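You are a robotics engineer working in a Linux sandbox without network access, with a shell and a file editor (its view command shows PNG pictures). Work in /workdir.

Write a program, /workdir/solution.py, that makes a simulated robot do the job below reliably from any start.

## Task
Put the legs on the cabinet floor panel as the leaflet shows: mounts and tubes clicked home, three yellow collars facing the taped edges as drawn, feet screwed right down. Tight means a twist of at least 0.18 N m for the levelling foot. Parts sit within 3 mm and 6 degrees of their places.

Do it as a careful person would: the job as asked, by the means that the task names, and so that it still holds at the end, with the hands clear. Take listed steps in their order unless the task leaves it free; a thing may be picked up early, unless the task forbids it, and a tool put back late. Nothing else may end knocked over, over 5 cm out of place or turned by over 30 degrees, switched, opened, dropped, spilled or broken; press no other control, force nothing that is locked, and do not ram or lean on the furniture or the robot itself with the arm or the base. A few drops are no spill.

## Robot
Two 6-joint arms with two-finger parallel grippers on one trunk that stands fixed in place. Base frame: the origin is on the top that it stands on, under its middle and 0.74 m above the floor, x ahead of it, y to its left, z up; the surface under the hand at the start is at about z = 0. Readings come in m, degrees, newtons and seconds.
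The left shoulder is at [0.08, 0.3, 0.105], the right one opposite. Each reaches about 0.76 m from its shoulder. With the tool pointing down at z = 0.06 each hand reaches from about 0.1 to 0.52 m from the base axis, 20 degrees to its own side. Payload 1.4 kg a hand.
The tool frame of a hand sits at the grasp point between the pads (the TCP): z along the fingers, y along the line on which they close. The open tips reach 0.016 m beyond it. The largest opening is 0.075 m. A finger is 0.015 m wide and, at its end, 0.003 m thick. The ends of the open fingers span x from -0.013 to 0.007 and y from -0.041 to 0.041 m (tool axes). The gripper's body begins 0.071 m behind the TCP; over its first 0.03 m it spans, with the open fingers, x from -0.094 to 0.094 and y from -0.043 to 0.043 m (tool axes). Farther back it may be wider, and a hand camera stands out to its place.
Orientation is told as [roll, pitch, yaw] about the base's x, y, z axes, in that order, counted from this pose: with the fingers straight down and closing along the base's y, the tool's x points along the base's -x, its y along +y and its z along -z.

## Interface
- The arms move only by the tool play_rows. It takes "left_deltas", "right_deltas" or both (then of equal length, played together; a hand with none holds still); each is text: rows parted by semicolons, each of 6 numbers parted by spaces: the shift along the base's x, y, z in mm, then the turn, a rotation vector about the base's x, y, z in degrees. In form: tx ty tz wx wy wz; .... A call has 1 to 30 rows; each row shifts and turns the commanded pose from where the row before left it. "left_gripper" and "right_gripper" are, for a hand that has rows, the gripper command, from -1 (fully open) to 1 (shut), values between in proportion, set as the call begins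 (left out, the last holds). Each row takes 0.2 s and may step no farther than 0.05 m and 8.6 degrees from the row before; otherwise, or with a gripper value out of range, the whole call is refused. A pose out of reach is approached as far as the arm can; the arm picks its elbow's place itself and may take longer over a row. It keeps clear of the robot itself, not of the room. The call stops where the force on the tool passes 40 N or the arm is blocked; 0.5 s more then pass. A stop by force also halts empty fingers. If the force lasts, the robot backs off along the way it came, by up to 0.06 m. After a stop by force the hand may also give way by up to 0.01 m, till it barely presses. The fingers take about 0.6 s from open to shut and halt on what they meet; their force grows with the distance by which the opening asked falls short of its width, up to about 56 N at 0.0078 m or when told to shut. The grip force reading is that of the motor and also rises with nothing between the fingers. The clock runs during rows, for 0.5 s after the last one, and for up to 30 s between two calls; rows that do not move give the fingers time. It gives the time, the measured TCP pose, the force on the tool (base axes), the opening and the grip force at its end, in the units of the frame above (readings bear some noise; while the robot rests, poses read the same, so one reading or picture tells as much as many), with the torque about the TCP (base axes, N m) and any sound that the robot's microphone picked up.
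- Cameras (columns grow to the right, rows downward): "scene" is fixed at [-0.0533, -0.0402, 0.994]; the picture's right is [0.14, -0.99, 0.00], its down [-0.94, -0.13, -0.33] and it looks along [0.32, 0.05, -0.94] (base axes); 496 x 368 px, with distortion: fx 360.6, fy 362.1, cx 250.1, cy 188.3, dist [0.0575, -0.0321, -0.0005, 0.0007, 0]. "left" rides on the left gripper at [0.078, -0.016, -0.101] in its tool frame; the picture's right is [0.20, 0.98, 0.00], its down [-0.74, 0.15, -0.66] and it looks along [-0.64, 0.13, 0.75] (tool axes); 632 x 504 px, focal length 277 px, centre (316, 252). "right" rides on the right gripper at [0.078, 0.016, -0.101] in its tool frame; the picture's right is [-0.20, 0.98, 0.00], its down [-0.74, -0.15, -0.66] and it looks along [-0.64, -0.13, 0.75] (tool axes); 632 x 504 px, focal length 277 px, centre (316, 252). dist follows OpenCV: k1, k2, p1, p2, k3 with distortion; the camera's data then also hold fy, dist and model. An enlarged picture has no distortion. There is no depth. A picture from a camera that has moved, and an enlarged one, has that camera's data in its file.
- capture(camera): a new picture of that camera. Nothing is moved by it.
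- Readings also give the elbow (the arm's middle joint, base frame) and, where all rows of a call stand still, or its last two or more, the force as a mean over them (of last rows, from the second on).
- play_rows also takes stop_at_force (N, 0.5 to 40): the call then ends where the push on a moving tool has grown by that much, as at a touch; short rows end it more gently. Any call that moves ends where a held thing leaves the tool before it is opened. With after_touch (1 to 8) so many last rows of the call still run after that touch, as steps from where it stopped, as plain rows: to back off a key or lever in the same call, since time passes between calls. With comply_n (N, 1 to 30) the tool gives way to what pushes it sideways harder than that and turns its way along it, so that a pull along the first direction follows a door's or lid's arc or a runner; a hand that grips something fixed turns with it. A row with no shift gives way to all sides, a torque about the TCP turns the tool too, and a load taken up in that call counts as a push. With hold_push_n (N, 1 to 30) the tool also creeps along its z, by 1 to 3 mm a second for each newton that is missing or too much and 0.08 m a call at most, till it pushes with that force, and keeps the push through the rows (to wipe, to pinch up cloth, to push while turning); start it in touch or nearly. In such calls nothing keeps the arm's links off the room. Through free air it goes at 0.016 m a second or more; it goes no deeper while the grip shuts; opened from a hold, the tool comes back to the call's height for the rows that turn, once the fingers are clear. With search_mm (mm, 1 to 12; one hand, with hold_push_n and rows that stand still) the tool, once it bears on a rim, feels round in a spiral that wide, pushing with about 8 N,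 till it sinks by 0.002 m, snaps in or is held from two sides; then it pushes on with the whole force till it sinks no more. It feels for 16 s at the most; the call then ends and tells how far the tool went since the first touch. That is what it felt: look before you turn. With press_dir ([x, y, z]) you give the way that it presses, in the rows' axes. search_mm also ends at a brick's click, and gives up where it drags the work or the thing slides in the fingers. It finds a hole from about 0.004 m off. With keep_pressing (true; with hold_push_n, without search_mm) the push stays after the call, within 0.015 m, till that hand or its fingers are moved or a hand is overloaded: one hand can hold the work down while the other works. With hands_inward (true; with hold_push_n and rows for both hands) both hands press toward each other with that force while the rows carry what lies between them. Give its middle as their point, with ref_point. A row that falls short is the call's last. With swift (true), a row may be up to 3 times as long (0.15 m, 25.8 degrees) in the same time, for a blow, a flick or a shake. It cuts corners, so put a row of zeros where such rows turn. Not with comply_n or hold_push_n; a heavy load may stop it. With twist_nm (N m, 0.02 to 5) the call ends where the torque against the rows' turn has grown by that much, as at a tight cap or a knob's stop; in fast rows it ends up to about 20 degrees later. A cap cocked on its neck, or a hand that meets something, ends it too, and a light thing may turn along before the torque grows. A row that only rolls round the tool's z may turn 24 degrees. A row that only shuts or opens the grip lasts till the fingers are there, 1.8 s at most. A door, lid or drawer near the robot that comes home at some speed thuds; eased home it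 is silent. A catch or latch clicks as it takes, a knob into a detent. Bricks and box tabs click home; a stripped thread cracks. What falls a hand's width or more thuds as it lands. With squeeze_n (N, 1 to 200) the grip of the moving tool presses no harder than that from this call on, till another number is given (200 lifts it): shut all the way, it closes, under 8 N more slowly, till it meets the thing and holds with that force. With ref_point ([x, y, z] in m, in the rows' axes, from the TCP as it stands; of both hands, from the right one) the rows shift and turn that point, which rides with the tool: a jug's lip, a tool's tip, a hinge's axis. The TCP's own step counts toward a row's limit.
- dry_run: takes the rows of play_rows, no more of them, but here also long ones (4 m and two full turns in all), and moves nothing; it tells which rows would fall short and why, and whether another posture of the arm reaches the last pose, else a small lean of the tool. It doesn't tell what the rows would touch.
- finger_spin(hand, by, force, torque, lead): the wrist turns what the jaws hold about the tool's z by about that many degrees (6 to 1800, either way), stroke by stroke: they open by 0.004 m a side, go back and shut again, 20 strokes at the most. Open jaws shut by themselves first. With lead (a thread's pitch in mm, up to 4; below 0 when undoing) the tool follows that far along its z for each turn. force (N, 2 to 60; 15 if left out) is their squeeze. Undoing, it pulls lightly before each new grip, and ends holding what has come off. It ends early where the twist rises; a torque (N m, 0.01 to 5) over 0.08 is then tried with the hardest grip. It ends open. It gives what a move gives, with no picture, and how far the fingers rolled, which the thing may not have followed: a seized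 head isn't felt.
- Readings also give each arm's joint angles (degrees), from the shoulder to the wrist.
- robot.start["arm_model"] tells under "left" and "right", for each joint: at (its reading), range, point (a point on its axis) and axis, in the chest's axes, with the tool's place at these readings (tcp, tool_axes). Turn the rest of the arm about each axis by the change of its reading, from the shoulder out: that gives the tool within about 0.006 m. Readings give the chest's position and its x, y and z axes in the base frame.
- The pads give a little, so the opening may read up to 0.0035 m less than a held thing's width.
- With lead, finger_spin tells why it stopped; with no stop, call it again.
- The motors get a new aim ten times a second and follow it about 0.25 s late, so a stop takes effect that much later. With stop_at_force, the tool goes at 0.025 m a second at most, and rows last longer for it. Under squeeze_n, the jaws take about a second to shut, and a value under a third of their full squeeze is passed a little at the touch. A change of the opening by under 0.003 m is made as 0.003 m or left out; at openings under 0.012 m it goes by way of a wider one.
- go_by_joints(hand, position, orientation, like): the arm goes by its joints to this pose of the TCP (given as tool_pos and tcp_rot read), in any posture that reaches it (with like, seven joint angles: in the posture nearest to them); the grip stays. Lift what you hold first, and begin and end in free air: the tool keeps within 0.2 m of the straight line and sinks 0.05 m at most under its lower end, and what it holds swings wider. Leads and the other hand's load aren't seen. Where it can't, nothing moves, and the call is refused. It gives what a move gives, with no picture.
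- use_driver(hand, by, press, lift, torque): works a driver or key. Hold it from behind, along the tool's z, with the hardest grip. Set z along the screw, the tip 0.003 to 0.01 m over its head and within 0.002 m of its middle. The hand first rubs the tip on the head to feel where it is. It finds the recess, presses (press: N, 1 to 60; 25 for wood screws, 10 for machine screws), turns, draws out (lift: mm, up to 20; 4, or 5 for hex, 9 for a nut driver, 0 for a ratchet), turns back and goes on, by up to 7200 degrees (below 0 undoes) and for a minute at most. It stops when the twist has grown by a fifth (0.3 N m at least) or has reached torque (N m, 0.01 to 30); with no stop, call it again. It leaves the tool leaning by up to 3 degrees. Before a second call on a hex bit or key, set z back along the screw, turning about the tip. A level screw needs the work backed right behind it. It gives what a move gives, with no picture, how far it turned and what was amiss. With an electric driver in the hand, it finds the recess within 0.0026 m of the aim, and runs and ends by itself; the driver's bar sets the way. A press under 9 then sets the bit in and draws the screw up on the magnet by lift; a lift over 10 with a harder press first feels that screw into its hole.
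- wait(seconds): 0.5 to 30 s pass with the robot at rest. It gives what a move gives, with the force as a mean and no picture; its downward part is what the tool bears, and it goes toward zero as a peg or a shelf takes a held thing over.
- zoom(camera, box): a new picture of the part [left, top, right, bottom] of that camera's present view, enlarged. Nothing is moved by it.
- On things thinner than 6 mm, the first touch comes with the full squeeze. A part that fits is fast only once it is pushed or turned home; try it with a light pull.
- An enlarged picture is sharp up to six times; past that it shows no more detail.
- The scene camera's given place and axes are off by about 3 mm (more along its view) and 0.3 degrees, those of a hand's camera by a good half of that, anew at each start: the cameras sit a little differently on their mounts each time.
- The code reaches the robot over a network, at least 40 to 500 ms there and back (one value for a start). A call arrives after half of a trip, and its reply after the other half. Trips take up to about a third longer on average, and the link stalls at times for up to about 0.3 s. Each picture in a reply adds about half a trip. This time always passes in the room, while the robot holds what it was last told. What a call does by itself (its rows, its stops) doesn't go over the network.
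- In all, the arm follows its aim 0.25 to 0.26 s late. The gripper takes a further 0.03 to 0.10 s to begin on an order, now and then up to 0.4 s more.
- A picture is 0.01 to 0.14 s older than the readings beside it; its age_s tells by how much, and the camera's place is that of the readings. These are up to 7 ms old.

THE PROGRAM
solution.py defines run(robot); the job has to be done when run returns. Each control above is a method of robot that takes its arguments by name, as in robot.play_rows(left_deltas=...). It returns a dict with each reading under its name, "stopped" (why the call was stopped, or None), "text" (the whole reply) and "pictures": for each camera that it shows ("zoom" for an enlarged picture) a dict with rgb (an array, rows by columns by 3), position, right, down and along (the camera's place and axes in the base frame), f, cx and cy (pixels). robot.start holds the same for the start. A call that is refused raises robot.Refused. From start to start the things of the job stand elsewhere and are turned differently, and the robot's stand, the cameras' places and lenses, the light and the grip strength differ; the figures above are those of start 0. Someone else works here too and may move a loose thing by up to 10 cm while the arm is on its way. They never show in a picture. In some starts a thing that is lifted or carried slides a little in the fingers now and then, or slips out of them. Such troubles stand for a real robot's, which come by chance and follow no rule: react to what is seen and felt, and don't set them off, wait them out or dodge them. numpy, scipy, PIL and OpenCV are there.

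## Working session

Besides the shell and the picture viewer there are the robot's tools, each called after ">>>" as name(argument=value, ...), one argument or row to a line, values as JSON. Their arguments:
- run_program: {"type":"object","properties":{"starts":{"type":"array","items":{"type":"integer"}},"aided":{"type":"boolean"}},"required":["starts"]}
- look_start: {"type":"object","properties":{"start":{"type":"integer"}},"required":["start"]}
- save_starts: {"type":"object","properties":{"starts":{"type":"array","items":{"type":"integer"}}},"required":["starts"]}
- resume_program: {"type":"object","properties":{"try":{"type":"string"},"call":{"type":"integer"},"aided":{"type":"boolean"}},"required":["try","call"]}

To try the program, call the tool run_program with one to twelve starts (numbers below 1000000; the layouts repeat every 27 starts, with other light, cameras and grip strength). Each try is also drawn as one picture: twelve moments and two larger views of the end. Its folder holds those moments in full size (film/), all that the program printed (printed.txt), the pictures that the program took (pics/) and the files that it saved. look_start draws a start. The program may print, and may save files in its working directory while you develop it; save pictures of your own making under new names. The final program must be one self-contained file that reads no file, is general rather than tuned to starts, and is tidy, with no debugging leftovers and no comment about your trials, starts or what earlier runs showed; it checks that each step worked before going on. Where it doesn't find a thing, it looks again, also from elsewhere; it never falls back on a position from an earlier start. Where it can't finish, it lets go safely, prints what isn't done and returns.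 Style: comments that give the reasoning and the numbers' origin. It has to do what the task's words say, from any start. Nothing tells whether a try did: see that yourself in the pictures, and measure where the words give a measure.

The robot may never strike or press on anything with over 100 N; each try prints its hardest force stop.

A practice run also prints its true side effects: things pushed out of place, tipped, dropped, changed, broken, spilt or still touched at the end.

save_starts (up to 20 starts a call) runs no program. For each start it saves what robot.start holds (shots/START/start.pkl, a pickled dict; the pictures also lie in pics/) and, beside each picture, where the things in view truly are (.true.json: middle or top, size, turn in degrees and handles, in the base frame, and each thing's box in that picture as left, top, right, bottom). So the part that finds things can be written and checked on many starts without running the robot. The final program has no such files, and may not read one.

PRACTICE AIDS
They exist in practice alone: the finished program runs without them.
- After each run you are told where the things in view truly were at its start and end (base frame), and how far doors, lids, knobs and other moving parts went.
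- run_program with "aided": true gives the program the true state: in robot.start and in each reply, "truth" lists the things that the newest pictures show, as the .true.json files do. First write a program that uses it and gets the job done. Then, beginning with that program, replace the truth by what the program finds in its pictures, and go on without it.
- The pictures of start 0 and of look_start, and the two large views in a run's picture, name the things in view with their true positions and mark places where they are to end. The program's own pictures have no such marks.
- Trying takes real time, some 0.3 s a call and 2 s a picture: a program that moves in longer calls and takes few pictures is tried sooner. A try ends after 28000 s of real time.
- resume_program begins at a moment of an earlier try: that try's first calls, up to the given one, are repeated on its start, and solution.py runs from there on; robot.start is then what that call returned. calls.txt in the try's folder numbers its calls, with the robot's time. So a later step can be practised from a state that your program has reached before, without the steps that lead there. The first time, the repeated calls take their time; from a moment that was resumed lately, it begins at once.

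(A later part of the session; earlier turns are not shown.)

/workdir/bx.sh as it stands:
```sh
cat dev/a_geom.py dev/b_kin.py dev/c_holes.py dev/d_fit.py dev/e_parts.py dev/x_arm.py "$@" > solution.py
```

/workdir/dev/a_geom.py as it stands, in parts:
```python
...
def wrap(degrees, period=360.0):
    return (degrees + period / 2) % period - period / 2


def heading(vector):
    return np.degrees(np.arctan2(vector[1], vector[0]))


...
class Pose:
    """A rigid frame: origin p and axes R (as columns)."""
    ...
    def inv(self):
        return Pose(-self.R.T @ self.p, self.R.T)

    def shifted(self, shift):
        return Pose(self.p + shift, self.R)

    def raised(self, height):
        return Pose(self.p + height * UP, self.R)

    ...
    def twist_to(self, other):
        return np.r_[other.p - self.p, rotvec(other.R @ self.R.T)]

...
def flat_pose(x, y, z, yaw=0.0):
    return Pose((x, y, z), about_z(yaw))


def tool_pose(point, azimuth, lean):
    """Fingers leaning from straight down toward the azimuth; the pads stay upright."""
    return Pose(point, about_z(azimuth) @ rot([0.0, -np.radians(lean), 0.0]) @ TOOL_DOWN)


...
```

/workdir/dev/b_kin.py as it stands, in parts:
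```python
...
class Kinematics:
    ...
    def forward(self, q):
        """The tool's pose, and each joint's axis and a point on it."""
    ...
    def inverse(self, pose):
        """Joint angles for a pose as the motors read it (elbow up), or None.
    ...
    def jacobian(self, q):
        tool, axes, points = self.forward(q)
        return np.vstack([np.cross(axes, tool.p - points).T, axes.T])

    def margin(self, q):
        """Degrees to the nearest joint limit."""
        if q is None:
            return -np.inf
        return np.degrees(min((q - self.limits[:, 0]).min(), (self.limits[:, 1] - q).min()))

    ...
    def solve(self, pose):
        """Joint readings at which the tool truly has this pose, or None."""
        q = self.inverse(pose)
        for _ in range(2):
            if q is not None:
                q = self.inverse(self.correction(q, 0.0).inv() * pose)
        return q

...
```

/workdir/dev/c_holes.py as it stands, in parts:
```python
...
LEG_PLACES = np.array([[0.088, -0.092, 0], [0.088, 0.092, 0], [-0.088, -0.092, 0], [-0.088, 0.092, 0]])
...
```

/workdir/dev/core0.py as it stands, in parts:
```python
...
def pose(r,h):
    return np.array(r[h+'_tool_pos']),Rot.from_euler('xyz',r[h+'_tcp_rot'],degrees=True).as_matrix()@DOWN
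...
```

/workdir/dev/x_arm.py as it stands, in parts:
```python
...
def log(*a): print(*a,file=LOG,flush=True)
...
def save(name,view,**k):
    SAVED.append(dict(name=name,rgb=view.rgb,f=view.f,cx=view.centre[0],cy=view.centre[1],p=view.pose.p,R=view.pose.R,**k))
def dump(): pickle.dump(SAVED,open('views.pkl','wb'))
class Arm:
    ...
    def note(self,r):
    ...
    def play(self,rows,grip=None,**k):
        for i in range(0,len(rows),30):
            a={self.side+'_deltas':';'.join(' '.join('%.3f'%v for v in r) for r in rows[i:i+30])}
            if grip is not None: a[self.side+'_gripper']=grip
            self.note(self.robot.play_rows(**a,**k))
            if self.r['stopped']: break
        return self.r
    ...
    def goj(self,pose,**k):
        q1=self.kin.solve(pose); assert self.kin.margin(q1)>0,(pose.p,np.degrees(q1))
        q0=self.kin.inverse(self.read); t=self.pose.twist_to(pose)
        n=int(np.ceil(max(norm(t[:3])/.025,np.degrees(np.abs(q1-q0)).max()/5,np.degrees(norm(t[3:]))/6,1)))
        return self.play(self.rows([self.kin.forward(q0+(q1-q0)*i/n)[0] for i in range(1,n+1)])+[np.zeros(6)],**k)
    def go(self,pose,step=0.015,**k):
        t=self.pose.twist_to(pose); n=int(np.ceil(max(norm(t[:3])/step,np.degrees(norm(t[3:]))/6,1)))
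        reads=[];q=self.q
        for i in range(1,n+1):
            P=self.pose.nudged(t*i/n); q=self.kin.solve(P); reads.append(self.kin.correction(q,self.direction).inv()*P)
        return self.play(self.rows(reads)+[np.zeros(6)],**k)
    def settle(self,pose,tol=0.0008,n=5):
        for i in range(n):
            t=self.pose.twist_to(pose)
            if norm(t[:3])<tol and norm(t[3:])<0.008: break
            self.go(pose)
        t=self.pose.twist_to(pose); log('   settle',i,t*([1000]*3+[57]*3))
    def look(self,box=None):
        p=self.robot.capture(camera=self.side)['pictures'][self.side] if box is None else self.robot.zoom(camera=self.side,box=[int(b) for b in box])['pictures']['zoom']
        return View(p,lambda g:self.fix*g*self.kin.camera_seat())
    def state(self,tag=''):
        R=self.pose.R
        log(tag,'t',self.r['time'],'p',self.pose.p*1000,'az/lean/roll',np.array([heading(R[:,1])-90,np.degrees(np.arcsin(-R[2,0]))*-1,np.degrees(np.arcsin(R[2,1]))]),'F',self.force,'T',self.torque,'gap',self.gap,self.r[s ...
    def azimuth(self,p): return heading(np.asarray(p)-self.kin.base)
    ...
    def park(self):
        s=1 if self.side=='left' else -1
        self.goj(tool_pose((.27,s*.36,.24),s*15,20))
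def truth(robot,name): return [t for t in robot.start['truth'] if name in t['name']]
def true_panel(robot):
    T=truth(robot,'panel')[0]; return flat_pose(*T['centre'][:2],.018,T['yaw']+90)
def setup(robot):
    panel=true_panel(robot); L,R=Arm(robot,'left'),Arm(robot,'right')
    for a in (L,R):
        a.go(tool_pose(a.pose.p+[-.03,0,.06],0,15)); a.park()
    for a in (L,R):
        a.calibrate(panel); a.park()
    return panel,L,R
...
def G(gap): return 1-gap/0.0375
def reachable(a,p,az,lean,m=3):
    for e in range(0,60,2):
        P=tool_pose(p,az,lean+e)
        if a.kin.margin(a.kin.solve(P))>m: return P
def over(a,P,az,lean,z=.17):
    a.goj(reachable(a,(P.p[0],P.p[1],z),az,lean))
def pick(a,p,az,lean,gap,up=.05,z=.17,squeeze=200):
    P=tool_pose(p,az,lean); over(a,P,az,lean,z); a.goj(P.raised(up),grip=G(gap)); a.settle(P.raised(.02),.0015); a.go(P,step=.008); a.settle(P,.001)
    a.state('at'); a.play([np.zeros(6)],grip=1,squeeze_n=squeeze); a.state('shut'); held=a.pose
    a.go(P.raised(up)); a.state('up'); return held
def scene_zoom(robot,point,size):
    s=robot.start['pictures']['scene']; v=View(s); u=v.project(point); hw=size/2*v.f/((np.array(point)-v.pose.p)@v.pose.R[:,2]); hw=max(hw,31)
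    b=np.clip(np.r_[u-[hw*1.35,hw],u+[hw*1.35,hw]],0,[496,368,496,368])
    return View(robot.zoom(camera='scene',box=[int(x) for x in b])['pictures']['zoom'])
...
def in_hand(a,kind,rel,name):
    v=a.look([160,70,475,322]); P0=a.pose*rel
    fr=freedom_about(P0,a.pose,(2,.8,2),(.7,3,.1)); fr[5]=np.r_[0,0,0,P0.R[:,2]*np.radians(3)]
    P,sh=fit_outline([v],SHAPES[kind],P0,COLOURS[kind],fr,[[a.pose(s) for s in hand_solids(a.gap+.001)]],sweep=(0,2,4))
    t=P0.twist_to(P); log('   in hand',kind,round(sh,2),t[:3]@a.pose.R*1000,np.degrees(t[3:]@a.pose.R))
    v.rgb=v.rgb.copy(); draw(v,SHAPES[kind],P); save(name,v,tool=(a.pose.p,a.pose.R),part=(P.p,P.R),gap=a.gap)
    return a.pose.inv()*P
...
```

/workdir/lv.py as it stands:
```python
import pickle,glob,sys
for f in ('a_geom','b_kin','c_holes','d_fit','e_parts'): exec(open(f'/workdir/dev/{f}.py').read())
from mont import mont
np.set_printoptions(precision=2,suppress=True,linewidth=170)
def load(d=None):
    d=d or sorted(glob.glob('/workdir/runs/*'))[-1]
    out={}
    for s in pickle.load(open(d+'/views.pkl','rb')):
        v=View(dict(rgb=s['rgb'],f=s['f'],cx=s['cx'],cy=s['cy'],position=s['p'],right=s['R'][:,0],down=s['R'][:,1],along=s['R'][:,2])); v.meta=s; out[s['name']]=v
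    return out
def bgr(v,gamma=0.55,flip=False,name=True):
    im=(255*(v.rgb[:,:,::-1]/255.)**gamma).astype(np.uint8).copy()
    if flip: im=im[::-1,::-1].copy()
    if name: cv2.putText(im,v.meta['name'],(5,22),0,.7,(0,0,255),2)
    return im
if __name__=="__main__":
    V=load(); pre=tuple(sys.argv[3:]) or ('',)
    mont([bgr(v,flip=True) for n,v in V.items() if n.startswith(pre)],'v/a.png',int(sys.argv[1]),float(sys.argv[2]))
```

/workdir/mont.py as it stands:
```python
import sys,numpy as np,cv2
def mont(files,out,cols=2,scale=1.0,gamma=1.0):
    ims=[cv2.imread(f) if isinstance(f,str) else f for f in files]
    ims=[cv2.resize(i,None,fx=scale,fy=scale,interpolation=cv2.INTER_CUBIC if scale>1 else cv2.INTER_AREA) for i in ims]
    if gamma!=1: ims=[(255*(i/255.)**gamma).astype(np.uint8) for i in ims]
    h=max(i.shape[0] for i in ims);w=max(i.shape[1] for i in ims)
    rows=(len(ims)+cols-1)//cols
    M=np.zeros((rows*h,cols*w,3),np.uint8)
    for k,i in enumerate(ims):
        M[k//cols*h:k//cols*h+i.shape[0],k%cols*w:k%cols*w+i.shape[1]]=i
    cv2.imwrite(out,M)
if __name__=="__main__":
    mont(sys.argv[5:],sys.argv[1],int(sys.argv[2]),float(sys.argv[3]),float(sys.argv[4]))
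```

```bash
cd /workdir && cat > dev/e5.py <<'EOF'
def run(robot):
    panel=true_panel(robot); L,R=Arm(robot,'left'),Arm(robot,'right'); D=[]
    rng=np.random.default_rng(1)
    for a in (L,R):
        a.go(tool_pose(a.pose.p+[-.03,0,.06],0,15)); a.park()
    for a,off,lean in ((L,(-.04,.04,0),0),(L,(.07,-.07,0),20),(R,(-.03,-.03,0),20)):
        p=panel(off); az=a.azimuth(p); over(a,Pose(p),az,lean)
        a.goj(tool_pose(p+[0,0,.08],az,lean))
        seg=[]; aim=a.read; qc=a.kin.inverse(aim)
        def step(dq,n):
            nonlocal aim,qc
            qc=qc+np.radians(dq); new=a.kin.forward(qc)[0]; t=aim.twist_to(new); aim=new
            a.play([np.r_[1000*t[:3],np.degrees(t[3:])]/n]*n+[Z]); seg.append(np.degrees(np.r_[qc,a.kin.inverse(a.read)]))
        step(Z,1)
        for s,n in ((1,4),(-1,4),(1,1),(-1,1),(1,8)): step(np.ones(6)*2*s,n)
        for s in (-1,1):
            for i in range(9): step(np.ones(6)*.2*s,1)
        D.append((a.side,np.array(seg))); over(a,Pose(p),az,lean); a.park()
    pickle.dump(D,open('k.pkl','wb'))
EOF
sh bx.sh dev/e5.py
```

```text
(no output)
```

>>> run_program(
  starts=[0,4],
  aided=true,
)

```text
start 0: the program ran to its end; ended at 119 s after 88 calls; force stops 0; side effects: none; picture: runs/010_start0/film.png
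truly, at the start (base frame, m): cabinet floor panel middle [0.29, 0.059, 0.009], turned -91.0 degrees; plinth collar middle [0.395, 0.244, 0.012], turned -62.0 degrees; plinth collar middle [0.449, 0.342, 0.012], turned -95.0 degrees; plinth collar middle [0.487, 0.123, 0.012], turned -31.0 degrees; leg mount middle [0.197, 0.241, 0.018], turned -85.0 degrees; leg tube middle [0.374, -0.122, 0.052], turned -87.0 degrees; levelling foot middle [0.104, -0.063, 0.021], turned -75.0 degrees; leg mount middle [0.163, 0.356, 0.018], turned -104.0 degrees; leg tube middle [0.382, -0.211, 0.052], turned -77.0 degrees; levelling foot middle [0.182, -0.191, 0.021], turned -87.0 degrees; leg mount middle [0.292, 0.246, 0.018], turned -81.0 degrees; leg tube middle [0.502, -0.155, 0.052], turned -104.0 degrees; levelling foot middle [0.278, -0.144, 0.021], turned -61.0 degrees; leg mount middle [0.286, 0.344, 0.018], turned -104.0 degrees; leg tube middle [0.485, -0.247, 0.052], turned -69.0 degrees; levelling foot middle [0.297, -0.257, 0.021], turned -83.0 degrees
truly, at the end (base frame, m): cabinet floor panel middle [0.29, 0.059, 0.009], turned -91.0 degrees; plinth collar middle [0.395, 0.244, 0.012], turned -62.0 degrees; plinth collar middle [0.449, 0.342, 0.012], turned -95.0 degrees; plinth collar middle [0.487, 0.123, 0.012], turned -31.0 degrees; leg mount middle [0.197, 0.241, 0.018], turned -85.0 degrees; leg tube middle [0.374, -0.122, 0.052], turned -87.0 degrees; levelling foot middle [0.104, -0.063, 0.021], turned -75.0 degrees; leg mount middle [0.163, 0.356, 0.018], turned -104.0 degrees; leg tube middle [0.382, -0.211, 0.052], turned -77.0 degrees; levelling foot middle [0.182, -0.191, 0.021], turned -87.0 degrees; leg mount middle [0.292, 0.246, 0.018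], turned -81.0 degrees; leg tube middle [0.502, -0.155, 0.052], turned -104.0 degrees; levelling foot middle [0.278, -0.144, 0.021], turned -61.0 degrees; leg mount middle [0.286, 0.344, 0.018], turned -104.0 degrees; leg tube middle [0.485, -0.247, 0.052], turned -69.0 degrees; levelling foot middle [0.297, -0.257, 0.021], turned -83.0 degrees

start 4: the program ran to its end; ended at 146 s after 88 calls; force stops 0; side effects: none; picture: runs/010_start4/film.png
truly, at the start (base frame, m): cabinet floor panel middle [0.358, 0.057, 0.009], turned -92.0 degrees; plinth collar middle [0.398, 0.238, 0.012], turned -86.0 degrees; plinth collar middle [0.368, 0.332, 0.012], turned -118.0 degrees; plinth collar middle [0.469, 0.322, 0.012], turned -10.0 degrees; leg mount middle [0.148, 0.173, 0.018], turned -97.0 degrees; leg tube middle [0.374, -0.155, 0.052], turned -99.0 degrees; levelling foot middle [0.209, -0.153, 0.021], turned -118.0 degrees; leg mount middle [0.182, 0.263, 0.018], turned -110.0 degrees; leg tube middle [0.387, -0.243, 0.052], turned -75.0 degrees; levelling foot middle [0.115, -0.162, 0.021], turned -56.0 degrees; leg mount middle [0.291, 0.253, 0.018], turned -82.0 degrees; leg tube middle [0.47, -0.137, 0.052], turned -124.0 degrees; levelling foot middle [0.295, -0.133, 0.021], turned -80.0 degrees; leg mount middle [0.25, 0.353, 0.018], turned -80.0 degrees; leg tube middle [0.519, -0.218, 0.052], turned -112.0 degrees; levelling foot middle [0.25, -0.244, 0.021], turned -94.0 degrees
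truly, at the end (base frame, m): cabinet floor panel middle [0.358, 0.057, 0.009], turned -92.0 degrees; plinth collar middle [0.398, 0.238, 0.012], turned -86.0 degrees; plinth collar middle [0.368, 0.332, 0.012], turned -118.0 degrees; plinth collar middle [0.469, 0.322, 0.012], turned -10.0 degrees; leg mount middle [0.148, 0.173, 0.018], turned -97.0 degrees; leg tube middle [0.374, -0.155, 0.052], turned -99.0 degrees; levelling foot middle [0.209, -0.153, 0.021], turned -118.0 degrees; leg mount middle [0.182, 0.263, 0.018], turned -110.0 degrees; leg tube middle [0.387, -0.243, 0.052], turned -75.0 degrees; levelling foot middle [0.115, -0.162, 0.021], turned -56.0 degrees; leg mount middle [0.291, 0.253, 0.018], turned -82.0 degrees; leg tube middle [0.47, -0.137, 0.052], turned -124.0 degrees; levelling foot middle [0.295, -0.133, 0.021], turned -80.0 degrees; leg mount middle [0.25, 0.353, 0.018], turned -80.0 degrees; leg tube middle [0.519, -0.218, 0.052], turned -112.0 degrees; levelling foot middle [0.25, -0.244, 0.021], turned -94.0 degrees
```

```bash
cd /workdir && cat > t11.py <<'EOF'
from lv import *
np.set_printoptions(precision=2,suppress=True,linewidth=200,formatter={'float':lambda x:'%d'%round(x*100)})
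for d in sorted(glob.glob('runs/010*')):
  for side,s in pickle.load(open(d+'/k.pkl','rb')):
    e=s[:,:6]-s[:,6:]; print(d,side)
    for j in range(6): print(j,e[1:6,j],e[6:15,j],e[15:,j])
EOF
python3 t11.py
```

```text
runs/010_start0 left
0 [58 17 30 9 49] [31 19 10 12 12 -3 23 12 15] [20 31 32 37 24 5 26 37 33]
1 [-24 -67 -6 -77 -27] [-48 -69 -80 -55 -79 -85 -105 -80 -83] [-48 -69 -48 -50 -58 -40 -49 -40 -42]
2 [7 -70 -13 -22 15] [-5 -17 -13 -35 -22 -23 -38 -44 -42] [-39 -9 6 -8 8 -2 -4 -7 -24]
3 [65 18 85 18 70] [51 34 21 40 21 18 23 44 46] [67 57 72 68 80 91 82 95 84]
4 [52 -20 25 -10 51] [31 1 -10 -13 -5 -26 12 0 -20] [-10 10 20 41 35 28 50 42 47]
5 [58 -3 21 -1 70] [51 29 11 12 12 -3 13 12 15] [30 51 52 67 14 -5 16 27 14]
runs/010_start0 left
0 [15 2 10 -3 9] [7 -7 -15 -5 -19 -12 -3 4 -5] [16 20 13 23 12 0 0 -10 12]
1 [68 58 77 9 63] [52 19 18 -5 -16 2 16 24 19] [42 49 70 83 68 95 107 109 91]
2 [-12 -77 20 -19 -11] [-41 -39 -67 -19 13 -11 -56 -51 -63] [-47 0 -21 -40 -24 -91 -64 -42 -58]
3 [42 40 10 0 6] [38 9 17 -7 -18 -1 20 17 4] [35 -9 21 38 6 56 47 41 44]
4 [-1 -53 5 -41 6] [4 -24 -35 -43 -62 -41 -50 -22 -52] [-11 -3 -12 -7 4 11 10 -4 18]
5 [51 -8 36 -3 35] [13 -1 -19 10 -5 -17 29 6 -13] [36 51 45 17 36 44 26 26 9]
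runs/010_start0 right
0 [3 -11 25 15 -3] [-7 -23 -26 -11 -25 -19 -4 -10 -9] [0 14 23 28 24 37 22 41 40]
1 [77 13 79 -9 55] [30 17 29 41 52 45 31 36 27] [53 75 55 30 29 44 67 66 58]
2 [-67 -48 -69 -91 -65] [-57 -80 -109 -120 -153 -139 -96 -114 -116] [-101 -98 -42 -4 -24 -71 -54 -66 -67]
3 [68 15 107 51 96] [54 70 89 88 110 93 75 87 89] [88 113 66 54 45 87 86 78 58]
4 [10 -50 -3 -35 11] [-8 -28 -14 -21 -41 -57 -21 -30 -50] [-30 -2 15 27 31 31 30 29 28]
5 [48 -1 41 14 13] [-1 -16 18 14 0 -5 27 12 -8] [40 54 36 60 56 41 56 65 74]
runs/010_start4 left
0 [24 1 13 -7 38] [29 13 4 11 -16 -6 17 15 11] [14 26 43 31 39 26 50 22 19]
1 [-20 -71 -32 -96 -18] [-40 -61 -81 -85 -89 -73 -101 -89 -104] [-70 -48 -35 -37 -29 -25 -45 -37 -44]
2 [3 -1 44 -20 2] [-16 -7 18 -3 -8 -32 2 -25 -19] [-8 10 13 20 -11 -6 21 26 4]
3 [35 12 15 -14 34] [15 -4 -28 -22 -13 5 -21 -16 -17] [8 -2 22 18 21 20 4 0 18]
4 [19 -10 44 -20 50] [39 18 -2 15 -5 -27 1 10 -1] [10 29 49 31 51 34 54 38 22]
5 [55 -9 4 -37 48] [40 23 -5 1 -16 -26 -13 -5 -9] [4 26 43 31 49 37 60 43 39]
runs/010_start4 left
0 [13 -37 -4 -40 14] [-1 -9 -13 -20 -20 -19 -28 -23 -27] [-13 -3 4 13 -9 -1 11 3 11]
1 [113 30 120 11 137] [69 58 65 56 32 46 48 64 66] [77 86 109 131 124 118 97 79 94]
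2 [-57 -64 -59 -63 -115] [-24 -96 -143 -62 -54 -103 -128 -99 -117] [-116 -89 -142 -158 -114 -92 -63 -66 -52]
3 [51 44 76 22 97] [14 67 87 55 52 67 81 76 81] [99 84 94 128 100 84 56 36 36]
4 [16 -68 -2 -36 51] [29 9 -10 -22 -14 -19 -39 -47 -28] [-7 13 23 50 16 26 48 18 29]
5 [29 -54 3 -48 49] [24 6 -7 -24 -15 -14 -33 -11 -34] [-11 10 27 36 6 24 45 18 36]
runs/010_start4 right
0 [9 -20 -25 -30 3] [-13 -26 -30 -30 -24 -35 -33 -36 -13] [-12 6 -2 2 14 19 13 14 10]
1 [119 28 112 50 148] [102 81 61 37 35 36 29 29 23] [74 88 93 104 110 104 129 109 107]
2 [-39 -69 -48 -83 -73] [-70 -78 -36 -25 -51 -63 -60 -65 -78] [-94 -96 -64 -78 -64 -84 -91 -52 -42]
3 [68 31 73 64 103] [56 46 24 -3 35 46 40 36 45] [80 79 71 104 84 79 102 61 43]
4 [24 -13 -7 -30 36] [8 -13 -22 -25 -42 -49 -56 -78 -11] [-4 16 0 9 21 27 26 25 25]
5 [25 19 21 0 39] [22 0 24 -5 -9 18 10 -13 17] [28 47 50 35 57 62 77 49 65]
```

```bash
cd /workdir && cat >> dev/x_arm.py <<'EOF'
KP=np.array([80,80,80,10,10,10.])
def wind_to(a,q,old,new,n=3,**k):
    P=[a.kin.forward(q+old+(new-old)*i/n)[0] for i in range(n+1)]
    T=[x.twist_to(y) for x,y in zip(P,P[1:])]
    return a.play([np.r_[1000*t[:3],np.degrees(t[3:])] for t in T]+[Z],**k)
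def press(a,point,z,forces=(8,14,20,24,28,32,35)):
    q=a.kin.inverse(a.read); f=np.array([0,0,-1.]); unit=a.kin.jacobian(q).T@np.r_[f,np.cross(point-a.pose.p,f)]/KP
    w=np.zeros(6); heard=False
    for F in forces:
        wind_to(a,q,w,unit*F); w=unit*F; a.state(f'press {F} z {z()}')
        if a.r['stopped']: return
        if 'heard' in a.r: break
    wind_to(a,q,w,0*w,6); a.state(f'unloaded z {z()}')
def hop(a,goal,rel,entry,depth,n=8):
    """goal: part's final pose; entry: height over goal at which it meets the rim"""
    z=lambda:round(1000*((a.pose*rel).p[2]-goal.p[2]),1)
    P=goal*rel.inv()
    for i in range(n):
        a.settle(P.raised(entry+.003),.001,3); e=((a.pose*rel).p-goal.p)[:2]*1000
        a.play([[0,0,-2.5,0,0,0]]*4+[Z]); e2=((a.pose*rel).p-goal.p)[:2]*1000
        a.state(f'hop {e} {e2} z {z()}')
        if z()<1000*entry-3: break
        a.play([[0,0,5,0,0,0]]*2+[Z])
    for i in range(8):
        if a.force[2]>3: break
        a.play([[0,0,-3,0,0,0]]*2+[Z]); a.state(f'  sink z {z()}')
    return z
def fetch(a,kind,part,az,lean,gz,gap,goal,az2,lean2,above,tag,panel,squeeze=200):
    H={'mount':.12,'tube':.23,'collar':.2,'foot':.2}[kind]
    held=pick(a,part.p+[0,0,gz],az,lean,gap,up=.11 if kind=='tube' else .06,z=.19,squeeze=squeeze); rel=held.inv()*part
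    a.goj(reachable(a,a.pose.p*[1,1,0]+[0,0,H],az,lean))
    a.goj(reachable(a,panel.p*[1,1,0]+[0,0,H],az2,lean))
    rel=in_hand(a,kind,rel,'hand'+tag)
    P=goal*rel.inv()
    a.goj(reachable(a,P.p*[1,1,0]+[0,0,H],az2,lean)); a.goj(P.raised(above+.015))
    return rel
def leave(a,gap,tag):
    a.play([Z],grip=G(gap)); a.state('open'); R=a.pose.R; az=heading(R[:,1])-90
    a.go(a.pose.shifted(-.02*R[:,2])); a.goj(reachable(a,a.pose.p*[1,1,0]+[0,0,max(.17,a.pose.p[2]+.05)],az,np.degrees(np.arcsin(-R[2,0]))*1)); save('after'+tag,a.look())
def savestate(robot,L,R):
    pickle.dump(dict(model=robot.start['arm_model'],L=L.kin.errors,R=R.kin.errors,truth=robot.start['truth']),open('state.pkl','wb'))
EOF
cat > dev/e6.py <<'EOF'
def run(robot):
  try:
    panel,L,R=setup(robot); savestate(robot,L,R)
    for k,leg,lean in ((2,0,16),(3,2,8)):
        T=truth(robot,'mount')[k]; az=wrap(T['yaw'],90); part=flat_pose(*T['centre'][:2],0,az)
        goal=flat_pose(*(panel(LEG_PLACES[leg])-[0,0,.009]),panel.yaw)
        rel=fetch(L,'mount',part,az,lean,.035,.062,goal,panel.yaw,lean,.009,f'm{leg}',panel)
        z=hop(L,goal,rel,.009,0); press(L,goal.p,z); leave(L,.062,f'm{leg}')
    L.park()
    for k,leg,lean in ((1,0,24),(0,2,12)):
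        T=truth(robot,'tube')[k]; t=panel(LEG_PLACES[leg])+[0,0,.004]; az=R.azimuth(T['centre']); az2=R.azimuth(t)
        part=flat_pose(*T['centre'][:2],0,az); goal=flat_pose(*t,az2)
        lean=max(lean,20)
        rel=fetch(R,'tube',part,az,lean,.092,.054,goal,az2,lean,.022,f't{leg}',panel)
        z=hop(R,goal,rel,.022,0); press(R,goal.p,z); leave(R,.054,f't{leg}')
    R.park()
  finally: dump()
EOF
sh bx.sh dev/e6.py
```

```text
(no output)
```

>>> run_program(
  starts=[0],
  aided=true,
)

```text
start 0: the program ran to its end; ended at 236 s after 156 calls; force stops 0; side effects: none; picture: runs/011_start0/film.png
truly, at the start (base frame, m): cabinet floor panel middle [0.29, 0.059, 0.009], turned -91.0 degrees; plinth collar middle [0.395, 0.244, 0.012], turned -62.0 degrees; plinth collar middle [0.449, 0.342, 0.012], turned -95.0 degrees; plinth collar middle [0.487, 0.123, 0.012], turned -31.0 degrees; leg mount middle [0.197, 0.241, 0.018], turned -85.0 degrees; leg tube middle [0.374, -0.122, 0.052], turned -87.0 degrees; levelling foot middle [0.104, -0.063, 0.021], turned -75.0 degrees; leg mount middle [0.163, 0.356, 0.018], turned -104.0 degrees; leg tube middle [0.382, -0.211, 0.052], turned -77.0 degrees; levelling foot middle [0.182, -0.191, 0.021], turned -87.0 degrees; leg mount middle [0.292, 0.246, 0.018], turned -81.0 degrees; leg tube middle [0.502, -0.155, 0.052], turned -104.0 degrees; levelling foot middle [0.278, -0.144, 0.021], turned -61.0 degrees; leg mount middle [0.286, 0.344, 0.018], turned -104.0 degrees; leg tube middle [0.485, -0.247, 0.052], turned -69.0 degrees; levelling foot middle [0.297, -0.257, 0.021], turned -83.0 degrees
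truly, at the end (base frame, m): cabinet floor panel middle [0.289, 0.059, 0.009], turned -91.0 degrees; plinth collar middle [0.395, 0.244, 0.012], turned -62.0 degrees; plinth collar middle [0.449, 0.342, 0.012], turned -95.0 degrees; plinth collar middle [0.487, 0.123, 0.012], turned -31.0 degrees; leg mount middle [0.197, 0.241, 0.018], turned -85.0 degrees; leg tube middle [0.201, -0.032, 0.074], turned -56.0 degrees; levelling foot middle [0.104, -0.063, 0.021], turned -75.0 degrees; leg mount middle [0.163, 0.356, 0.018], turned -104.0 degrees; leg tube middle [0.377, -0.035, 0.074], turned -52.0 degrees; levelling foot middle [0.182, -0.191, 0.021], turned -87.0 degrees; leg mount middle [0.377, -0.035, 0.027], turned -91.0 degrees; leg tube middle [0.502, -0.155, 0.052], turned -104.0 degrees; levelling foot middle [0.278, -0.144, 0.021], turned -61.0 degrees; leg mount middle [0.201, -0.032, 0.027], turned -91.0 degrees; leg tube middle [0.485, -0.247, 0.052], turned -69.0 degrees; levelling foot middle [0.297, -0.257, 0.021], turned -83.0 degrees
```

```bash
cd /workdir && grep -v settle runs/011*/log.txt | sed 's/az.lean.roll//; s/  */ /g' | cut -c1-170
```

```text
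cal left [0.61 0.53 0.17 0.55 0.61 0.49] [0.19 0.79 1.21]
cal right [0.31 0.2 0.28 0.17 0.45 0.44] [0.31 0.18 0.18]
at t 73.7 p [292.48 245.84 34.16] [ 8.88 -16.03 0.02] F [0.6 0.7 0. ] T [ 0. 0.03 -0.01] gap 0.0619 0.1
shut t 75.2 p [292.26 245.87 34.19] [ 8.92 -16.21 -0.07] F [0.2 0.1 1. ] T [ 0. -0.01 0. ] gap 0.0422 54.9
up t 77.0 p [289.77 246.05 88.93] [ 8.91 -15.41 0.27] F [ 0.4 0. -1.5] T [-0.01 -0.02 0.02] gap 0.0422 55.6
 in hand mount 1.0 [-0.62 -2.38 0.41] [ 0.42 -0.53 -0.33]
hop [-0.19 0.3 ] [ 0.14 -0.45] z 6.0 t 89.5 p [376.15 -32.85 49.38] [ -1.31 -16.13 0.11] F [ 1.3 -1.9 0.9] T [-0.01 0.01 -0.01] gap 0.0422 56.0
hop [-0.58 -0.32] [-0.08 -0.43] z 1.9 t 95.2 p [376.1 -32.88 45.3 ] [ -1.29 -15.83 0.18] F [0.2 0.1 0.5] T [0.03 0.01 0.03] gap 0.0422 56.1
 sink z 0.7 t 96.4 p [376.51 -33.05 44.1 ] [ -1.29 -15.83 0.18] F [ 0.5 -0.2 3.9] T [ 0.08 0.05 -0.01] gap 0.0422 55.7
press 8 z -0.9 t 97.8 p [376.31 -32.76 42.5 ] [ -1.38 -15.73 0.37] F [0.7 0.1 9.7] T [0.16 0.1 0.04] gap 0.0422 55.9
press 14 z -1.9 t 99.2 p [375.97 -32.13 41.54] [ -1.43 -15.53 0.57] F [-0.9 -0.2 15.2] T [ 0.05 0. -0.02] gap 0.0422 55.4
press 20 z -2.7 t 100.6 p [375.52 -31.87 40.71] [ -1.43 -15.54 0.57] F [ 0.1 -0.1 20.9] T [ 0.07 0. -0.02] gap 0.0422 55.8
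press 24 z -4.7 t 102.0 p [374.65 -30.56 38.73] [ -1.51 -15.09 1. ] F [-1. 1.9 24. ] T [ 0.01 -0.04 0.05] gap 0.0422 56.1
 ! heard : snap
press 28 z -10.5 t 103.3 p [373.62 -29.81 32.93] [ -1.49 -14.52 1.52] F [-2.1 1.6 25.9] T [-0.14 -0.28 0.03] gap 0.0422 55.0
unloaded z -1.0 t 105.3 p [376.66 -32.98 42.48] [ -1.38 -15.71 0.5 ] F [-1.7 1.9 2.3] T [ 0.05 -0.04 -0.03] gap 0.0422 55.6
open t 106.3 p [376.74 -33.42 40.77] [ -1.42 -15.79 0.35] F [0.6 1.2 1. ] T [0.04 0.01 0. ] gap 0.0619 0.2
at t 119.0 p [286.83 343.66 34.89] [-14.09 -7.99 -0.34] F [-1. 0.5 1. ] T [ 0.02 -0.01 -0.03] gap 0.0619 0.1
shut t 120.5 p [286.28 343.65 33.99] [-14.03 -7.99 -0.24] F [0. 0.1 1.4] T [-0.07 0.02 0.01] gap 0.0422 55.4
up t 122.2 p [283.92 343.29 91.98] [-14.05 -7.64 -0.44] F [-0.7 -0.5 -0.9] T [-0.02 -0.02 0.01] gap 0.0422 55.8
 in hand mount 1.0 [ 0.84 -1.93 -0.28] [0.1 0.13 0.4 ]
hop [-0.21 0.24] [-0.24 0.01] z 2.5 t 133.3 p [201.43 -29.77 45.32] [-0.42 -7.97 -0.27] F [-0.6 2.3 -1.2] T [ 0.04 -0.01 0. ] gap 0.0422 55.6
 sink z 1.1 t 134.5 p [201.74 -30.35 43.91] [-0.42 -7.96 -0.27] F [-0.3 -1.4 4.1] T [ 0.01 -0.06 0.02] gap 0.0422 56.0
press 8 z 0.4 t 135.9 p [202.35 -29.81 43.23] [-0.67 -8.06 -0.09] F [-0.2 -0.1 11.6] T [-0.07 0. 0.04] gap 0.0422 55.7
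press 14 z -0.3 t 137.3 p [201.96 -29.52 42.53] [-0.75 -8.06 -0.09] F [ 0. 0.4 15.8] T [-0.01 -0.02 0. ] gap 0.0422 56.1
press 20 z -1.1 t 138.7 p [201.77 -29.4 41.7 ] [-0.64 -8.07 0.12] F [-1.3 2.2 21. ] T [-0.07 -0.04 0.02] gap 0.0422 55.8
 ! heard : snap
press 24 z -2.9 t 140.1 p [201.22 -28.41 39.9 ] [-0.67 -7.7 0.62] F [-1.2 2.4 24.1] T [-0.5 -0.23 0.08] gap 0.0422 56.1
unloaded z 0.1 t 142.1 p [202. -29.73 42.9 ] [-0.7 -7.85 0.01] F [-0.1 0.8 -2.6] T [-0.09 -0.1 0.05] gap 0.0422 56.3
open t 143.0 p [202.21 -30.15 40.97] [-0.65 -8. 0.04] F [0.2 0.9 0.3] T [ 0.01 0.05 -0.06] gap 0.0619 0.1
at t 162.4 p [ 382.08 -210.76 91.51] [ 15.31 -24.06 0.03] F [-0.1 1.3 0.8] T [-0.02 0.03 -0.04] gap 0.0541 0.1
shut t 163.9 p [ 382.02 -210.94 90.5 ] [ 15.51 -23.87 -0.08] F [-1.1 0. 0.9] T [ 0.02 0.01 -0.01] gap 0.0337 55.9
up t 166.3 p [ 378.18 -210.9 201.08] [ 15.59 -23.76 -0.08] F [-1.4 -0.7 -2.2] T [ 0.01 -0.03 0. ] gap 0.0337 55.9
 in hand tube 0.93 [ 0.93 -0.15 -0.65] [-0.85 -0.4 0.45]
hop [1.32 0.63] [1.35 0.71] z 18.8 t 179.2 p [377.53 -31.79 131.04] [ 40.14 -23.87 -1.01] F [0.4 2.2 1.9] T [-0.03 0.04 0.01] gap 0.0337 55.8
 sink z 11.9 t 180.3 p [377.13 -32.66 124.15] [ 40.12 -23.87 -0.93] F [ 0.5 1. -0.1] T [-0.02 0.01 0. ] gap 0.0337 56.6
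 sink z 5.9 t 181.5 p [377.14 -32.68 118.15] [ 40.16 -23.87 -0.96] F [-0.6 0.8 0.7] T [-0.05 0.07 -0.02] gap 0.0337 55.9
 sink z 1.5 t 182.7 p [376.89 -32.43 113.77] [ 40.19 -23.97 -0.97] F [1.8 2.3 0.7] T [-0.02 0.08 0.04] gap 0.0337 56.4
 sink z 1.2 t 183.9 p [376.58 -32.74 113.51] [ 40.19 -24.47 -0.97] F [0.1 1.8 3.5] T [-0.15 0.15 -0.03] gap 0.0337 55.9
press 8 z -0.2 t 185.3 p [376.1 -33.72 112.09] [ 40.18 -24.27 -0.96] F [ 0.3 0.5 11.9] T [-0.09 0.15 0.03] gap 0.0337 55.7
press 14 z -1.1 t 186.7 p [375.21 -33.22 111.18] [ 40.29 -24.17 -0.96] F [ 1.5 1.5 18.6] T [-0.12 0.2 0.01] gap 0.0337 55.8
press 20 z -2.3 t 188.1 p [374.39 -33.77 109.93] [ 40.29 -23.79 -0.9 ] F [-1. -0.1 20.7] T [-0.09 0.11 0.04] gap 0.0337 55.6
 ! heard : snap
press 24 z -7.3 t 189.4 p [372.97 -34.4 104.95] [ 40.3 -22.8 -0.89] F [-0.5 -0.7 24.6] T [-0.15 0.1 -0.03] gap 0.0337 55.7
unloaded z -0.3 t 191.4 p [376.45 -31.61 111.94] [ 40.24 -24.65 -0.89] F [-0.3 1.2 4.2] T [-0.11 0.35 0.01] gap 0.0337 55.8
open t 192.4 p [376.61 -31.78 109.32] [ 40.31 -24.67 -0.88] F [ 0.1 -0.1 0.8] T [0. 0.05 0.01] gap 0.0537 0.1
at t 202.3 p [ 373.96 -122.49 92.83] [ 29.29 -20.19 0.07] F [ 0.8 -0.4 0.7] T [0.02 0.03 0.04] gap 0.0537 0.1
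shut t 203.8 p [ 373.44 -122.09 92.45] [ 29.4 -20.1 0.13] F [ 0. -0.2 1.1] T [-0.01 0.02 0.01] gap 0.035 55.9
up t 206.2 p [ 374.15 -121.42 200.31] [ 29.38 -20.01 0.02] F [-3.6 -1.2 -3.2] T [-0.02 -0.04 -0.02] gap 0.035 55.9
 in hand tube 0.89 [ 1.51 0.35 -0.23] [-1.78 -0.03 -0.77]
hop [-0.6 -0.4] [-0.17 0.91] z 18.1 t 216.6 p [198.64 -29.25 132.82] [ 60.82 -20.47 -1.22] F [0.8 1.5 0.4] T [-0.02 0.05 0. ] gap 0.0347 56.0
 sink z 11.6 t 217.8 p [198.42 -29.18 126.33] [ 60.88 -20.37 -1.32] F [ 1. 0.5 -0.6] T [-0.02 0. 0.01] gap 0.0347 55.5
 sink z 6.0 t 219.0 p [198.77 -29.28 120.73] [ 60.84 -20.47 -1.31] F [ 0.3 0.4 -0.6] T [-0.04 0.01 -0.01] gap 0.0347 55.2
 sink z 0.9 t 220.2 p [199.05 -29.48 115.64] [ 60.83 -20.67 -1.35] F [0.6 3.3 3.3] T [-0.12 0.07 -0.05] gap 0.0347 55.3
press 8 z 0.0 t 221.6 p [198.78 -29.95 114.76] [ 60.85 -20.48 -1.31] F [0.9 1.6 8.9] T [-0.09 0.04 -0.04] gap 0.0347 55.6
press 14 z -0.5 t 223.0 p [198.29 -30.19 114.27] [ 60.79 -20.28 -1.26] F [-0.3 0.2 14.8] T [-0.11 0.05 -0.02] gap 0.0347 55.9
press 20 z -1.6 t 224.4 p [196.99 -30.97 113.13] [ 60.93 -20.18 -1.2 ] F [ 1.7 -0.6 18.2] T [-0.03 0.06 0.09] gap 0.0347 54.5
 ! heard : snap
press 24 z -5.9 t 225.9 p [196.39 -31.43 108.8 ] [ 61.22 -19.31 -0.92] F [ 1.2 -0.8 21.7] T [0.13 0.22 0.11] gap 0.0347 54.8
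unloaded z -0.5 t 227.9 p [198.19 -28.85 114.28] [ 61.08 -20.86 -0.85] F [ 1.1 -2.3 -4. ] T [0.28 0.38 0.11] gap 0.0347 54.1
open t 229.3 p [198.5 -28.95 114.12] [ 61.03 -20.77 -0.66] F [0.6 0.3 0.6] T [ 0.03 -0.02 0.02] gap 0.0537 0.1
```

```bash
cd /workdir && cat >> dev/x_arm.py <<'EOF'
def resume(robot,d):
    S=pickle.load(open(f'/workdir/runs/{d}/state.pkl','rb')); robot.start['truth0']=robot.start.get('truth'); robot.start['truth']=S['truth']
    robot.start.setdefault('chest position',[0,0,.105])
    L,R=[Arm(robot,s,S['model'][s]) for s in ('left','right')]
    for a,k in ((L,'L'),(R,'R')): a.kin.errors=S[k]; a.note(robot.start)
    return true_panel(robot),L,R
EOF
cat > dev/e7.py <<'EOF'
def run(robot):
  try:
    panel,L,R=resume(robot,'011_start0')
    for k,leg,lean,yaw,daz in ((2,0,28,90,0),(1,2,12,0,0)):
        T=truth(robot,'collar')[k]; cy=T['yaw']+90; part=flat_pose(*T['centre'][:2],0,cy)*Pose((.0067,0,0))
        az=cy if leg==2 else cy-90; az2=panel.yaw+yaw+az-cy
        if leg==0: az=cy-90+10; az2=-40; 
        if leg==0: T=truth(robot,'collar')[0]; cy=T['yaw']+90; part=flat_pose(*T['centre'][:2],0,cy)*Pose((.0067,0,0)); az=cy-20
        goal=flat_pose(*(panel(LEG_PLACES[leg])+[0,0,.004+.062]),cy+az2-az)
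        rel=fetch(L,'collar',part,az,lean,.013,.062,goal,az2,lean,.042,f'c{leg}',panel)
        z=hop(L,goal,rel,.042,0); save(f'on{leg}',L.look()); leave(L,.062,f'c{leg}')
    L.park()
    T=truth(robot,'foot')[2]; t=panel(LEG_PLACES[2])+[0,0,.108-.027]; az=R.azimuth(T['centre']); az2=R.azimuth(t)
    part=flat_pose(*T['centre'][:2],0,az); goal=flat_pose(*t,az2)
    held=pick(R,part.p+[0,0,.038],az,0,.072,up=.06,z=.19); rel=held.inv()*part
    R.goj(reachable(R,R.pose.p*[1,1,0]+[0,0,.22],az,0)); R.goj(reachable(R,t*[1,1,0]+[-.02,-.02,.22],az2,0))
    rel=in_hand(R,'foot',rel,'handf'); R.goj(reachable(R,t*[1,1,0]+[0,0,.18],az2,0))
    log('margin',R.kin.margin(R.kin.solve((goal*rel.inv()).raised(.03))))
    R.settle(reachable(R,(goal*rel.inv()).raised(.031).p,az2,0)); save('over',R.look())
    z=hop(R,goal,rel,.027,0,2); save('in',R.look([160,70,475,322])); R.play([Z],grip=G(.07)); R.state(f'open {z()}'); save('loose',R.look([160,70,475,322]))
    save('scene',scene_zoom(robot,t,.2)) if 'scene' in robot.start.get('pictures',{}) else 0
    log(R.r['text'])
  finally: dump()
EOF
sh bx.sh dev/e7.py
```

```text
(no output)
```

>>> resume_program(
  try="011_start0",
  call=156,
  aided=true,
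)

```text
start 0: the program ran to its end; ended at 356 s after 93 calls; force stops 0; side effects: none; picture: runs/012_start0/film.png
truly, at the start (base frame, m): cabinet floor panel middle [0.29, 0.059, 0.009], turned -91.0 degrees; plinth collar middle [0.395, 0.244, 0.012], turned -62.0 degrees; plinth collar middle [0.449, 0.342, 0.012], turned -95.0 degrees; plinth collar middle [0.487, 0.123, 0.012], turned -31.0 degrees; leg mount middle [0.197, 0.241, 0.018], turned -85.0 degrees; leg tube middle [0.374, -0.122, 0.052], turned -87.0 degrees; levelling foot middle [0.104, -0.063, 0.021], turned -75.0 degrees; leg mount middle [0.163, 0.356, 0.018], turned -104.0 degrees; leg tube middle [0.382, -0.211, 0.052], turned -77.0 degrees; levelling foot middle [0.182, -0.191, 0.021], turned -87.0 degrees; leg mount middle [0.292, 0.246, 0.018], turned -81.0 degrees; leg tube middle [0.502, -0.155, 0.052], turned -104.0 degrees; levelling foot middle [0.278, -0.144, 0.021], turned -61.0 degrees; leg mount middle [0.286, 0.344, 0.018], turned -104.0 degrees; leg tube middle [0.485, -0.247, 0.052], turned -69.0 degrees; levelling foot middle [0.297, -0.257, 0.021], turned -83.0 degrees
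truly, at the end (base frame, m): cabinet floor panel middle [0.289, 0.058, 0.009], turned -91.0 degrees; plinth collar middle [0.325, 0.239, 0.012], turned -65.0 degrees; plinth collar middle [0.192, -0.032, 0.097], turned -91.0 degrees; plinth collar middle [0.487, 0.123, 0.012], turned -31.0 degrees; leg mount middle [0.197, 0.241, 0.018], turned -85.0 degrees; leg tube middle [0.201, -0.033, 0.075], turned -56.0 degrees; levelling foot middle [0.104, -0.063, 0.021], turned -75.0 degrees; leg mount middle [0.163, 0.356, 0.018], turned -104.0 degrees; leg tube middle [0.377, -0.035, 0.074], turned -52.0 degrees; levelling foot middle [0.182, -0.191, 0.021], turned -87.0 degrees; leg mount middle [0.377, -0.035, 0.027], turned -91.0 degrees; leg tube middle [0.502, -0.155, 0.052], turned -104.0 degrees; levelling foot middle [0.201, -0.033, 0.13], turned -34.0 degrees; leg mount middle [0.201, -0.033, 0.027], turned -91.0 degrees; leg tube middle [0.485, -0.247, 0.052], turned -69.0 degrees; levelling foot middle [0.297, -0.257, 0.021], turned -83.0 degrees
```

```bash
cd /workdir && ls runs | tail -1; grep -v settle runs/012*/log.txt | sed 's/az.lean.roll//; s/  */ /g' | cut -c1-170; python3 lv.py 4 0.6
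```

```text
012_start0
 ! truth0 : [{'name': 'cabinet floor panel', 'centre': [0.289, 0.059, 0.009], 'size': [0.264, 0.266, 0.018], 'yaw': -91.0, 'tilt': 0, 'foot_top_z': [0.0, 0.018]}, {'name'
 ! truth0 : [{'name': 'cabinet floor panel', 'centre': [0.289, 0.059, 0.009], 'size': [0.264, 0.266, 0.018], 'yaw': -91.0, 'tilt': 0, 'foot_top_z': [0.0, 0.018]}, {'name'
 ! truth0 : [{'name': 'cabinet floor panel', 'centre': [0.289, 0.059, 0.009], 'size': [0.264, 0.266, 0.018], 'yaw': -91.0, 'tilt': 0, 'foot_top_z': [0.0, 0.018]}, {'name'
 ! truth0 : [{'name': 'cabinet floor panel', 'centre': [0.289, 0.059, 0.009], 'size': [0.264, 0.266, 0.018], 'yaw': -91.0, 'tilt': 0, 'foot_top_z': [0.0, 0.018]}, {'name'
at t 250.3 p [401.35 247.11 16.61] [ 7.97 -28.44 0.07] F [-6.5 1.4 18.8] T [-0.21 0.14 0.03] gap 0.0619 0.1
shut t 251.5 p [405.25 246.77 16.83] [ 7.8 -29.21 -0.09] F [-6.6 0.2 15.8] T [ 0. 0.07 -0.01] gap 0.0 39.6
up t 253.1 p [392.39 248.04 43.44] [ 7.99 -24.98 0.92] F [-2.4 0.3 -2.5] T [ 0.05 -0.08 0.05] gap 0.0 40.5
 in hand collar 0.02 [ 0.3 -0.37 2.12] [-0.3 -3.02 -0.6 ]
hop [-0.84 -0.38] [-0.29 -0.55] z 37.4 t 266.6 p [379.03 -38.36 139.98] [-40.89 -26.4 -0.18] F [ 1.3 -2.2 1.9] T [0. 0.01 0.01] gap 0.0 39.4
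 sink z 36.8 t 267.7 p [379.02 -38.45 139.48] [-40.87 -27. -0.2 ] F [ 0.9 -1.7 3.8] T [-0.05 -0.01 0.01] gap 0.0 39.9
open t 269.1 p [379.53 -36.49 137.48] [-41.05 -26.82 0.29] F [-0.1 -0.8 0.7] T [ 0.06 -0.04 0. ] gap 0.0622 0.1
at t 288.6 p [455.84 341.94 16.1 ] [ -4.96 -12.12 0.04] F [-0.5 1.1 10.5] T [-0.26 0.09 -0.09] gap 0.0622 0.0
shut t 290.5 p [457.18 341.54 16.58] [ -5.04 -12.52 0.12] F [-1.3 1.1 10.4] T [-0.29 0.05 -0.09] gap 0.0415 55.9
up t 292.1 p [450.91 338.45 44.5 ] [-5.23 -9.56 -0.46] F [ 0.3 0.6 -1.4] T [ 0.01 -0.05 0.01] gap 0.0415 55.5
 in hand collar 0.8 [-1.15 -1.44 2.04] [ 0.02 -0.58 1.59]
hop [ 0.37 -0.47] [-0.01 -0.84] z 34.8 t 306.2 p [200.51 -30.48 137.12] [ 0.56 -11.9 -0.25] F [ 0.5 -2.7 0.6] T [0.06 0.02 0.01] gap 0.0415 56.2
 sink z 28.3 t 307.4 p [199.98 -30.38 130.61] [ 0.46 -11.9 -0.25] F [ 1.2 -1.9 0. ] T [ 0.05 -0.02 0.01] gap 0.0415 56.3
 sink z 22.0 t 308.5 p [200.15 -29.98 124.32] [ 0.56 -11.91 -0.25] F [ 2. -1.3 1.1] T [-0.01 0.05 0.04] gap 0.0415 56.1
 sink z 16.9 t 309.7 p [200.02 -29.91 119.21] [ 0.56 -11.91 -0.25] F [ 0.6 -1.5 0.4] T [ 0.02 0.03 -0.02] gap 0.0415 56.3
 sink z 11.7 t 310.9 p [199.99 -30.24 114.01] [ 0.54 -12. -0.35] F [ 1.6 -5.1 0.9] T [ 0.07 0.03 -0.03] gap 0.0415 55.7
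 sink z 5.8 t 312.1 p [200.36 -30.35 108.11] [ 0.54 -12. -0.35] F [ 0.4 -1.2 0.5] T [ 0.01 -0.01 -0.02] gap 0.0415 56.3
 sink z 0.5 t 313.4 p [200.48 -29.75 102.82] [ 0.57 -12. -0.35] F [ 0.9 -1.9 -0.6] T [ 0.01 -0.02 0. ] gap 0.0415 56.0
 sink z -0.2 t 314.5 p [200.04 -29.86 102.12] [ 0.49 -12.09 -0.55] F [ 1.7 -2.9 4.2] T [ 0.18 -0.02 0.01] gap 0.0415 56.3
open t 315.7 p [200.01 -29.26 101.73] [ 0.52 -12.09 -0.45] F [ 2. -3.4 2.5] T [ 0.13 0.04 -0.01] gap 0.0626 0.0
at t 333.9 p [ 277.47 -143.64 37.76] [35.85 -0.15 -0.18] F [2.4 0.9 0.4] T [-0.09 0.07 0.09] gap 0.0717 0.0
shut t 335.4 p [ 276.72 -143.52 37.12] [35.81 0.15 -0.01] F [0.4 0.1 1.4] T [-0.03 -0.01 0.01] gap 0.0524 55.7
up t 337.2 p [ 278.15 -144.34 92.89] [35.68 0.48 -0.01] F [-0.8 0.2 -0.8] T [ 0. -0.04 0. ] gap 0.0524 56.0
 in hand foot 0.68 [ 3.23 -0.77 -0.58] [-0.45 1.72 1.41]
margin 1.051398727175641
hop [0.21 0.31] [-0.72 -1.76] z 19.1 t 352.4 p [198.5 -30.52 154.63] [64.17 -0.72 -0.55] F [1. 0.5 0.4] T [-0.08 0.01 -0.01] gap 0.0524 55.9
 sink z 11.9 t 353.6 p [198.98 -30.03 147.41] [64.33 -0.72 -0.65] F [0.5 1.6 0.2] T [0.03 0.04 0.01] gap 0.0524 55.4
 sink z 10.8 t 354.8 p [198.98 -30.87 146.38] [64.24 -1.42 -0.76] F [0.3 2.3 4. ] T [-0.26 -0.1 -0.02] gap 0.0524 56.3
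open 11.0 t 356.3 p [198.97 -31.08 146.55] [64.24 -1.41 -0.86] F [ 0.1 -0.3 -0.8] T [ 0. -0.02 -0.05] gap 0.0704 0.1
time: 356.3
left_tool_pos: [0.2731, 0.3581, 0.2397]
left_tcp_rot: [1.6, -20.4, 12.1]
left_contact_force: [0.6, 0.5, 0.6]
left_mean force: [0.76, -0.04, 0.52]
left_ft_torque: [0.01, 0.02, -0.01]
left_finger_gap: 0.0626
left_gripper_force: 0.2
left_joint angles: [-14.2, -14.0, 0.0, 89.7, 84.0, 90.8, -2.0]
left_elbow: [0.017, 0.289, 0.361]
right_tool_pos: [0.2072, -0.0367, 0.1488]
right_tcp_rot: [-2.2, -0.7, 64.4]
right_contact_force: [0.1, -0.3, -0.8]
right_mean force: [0.07, 0.26, -0.08]
right_ft_torque: [0.0, -0.02, -0.05]
right_finger_gap: 0.0704
right_gripper_force: 0.1
right_joint angles: [62.3, 15.8, 0.0, 81.0, 82.4, 92.1, -2.1]
right_elbow: [0.103, -0.2191, 0.3589]
right joints allow a turn about the tool's z of: [120.0, -120.0]
chest position: [-0.0001, 0.0001, 0.105]
chest axes: [[1.0, 0.0, 0.0], [0.0, 1.0, 0.0], [0.0, 0.0, 1.0]]
```

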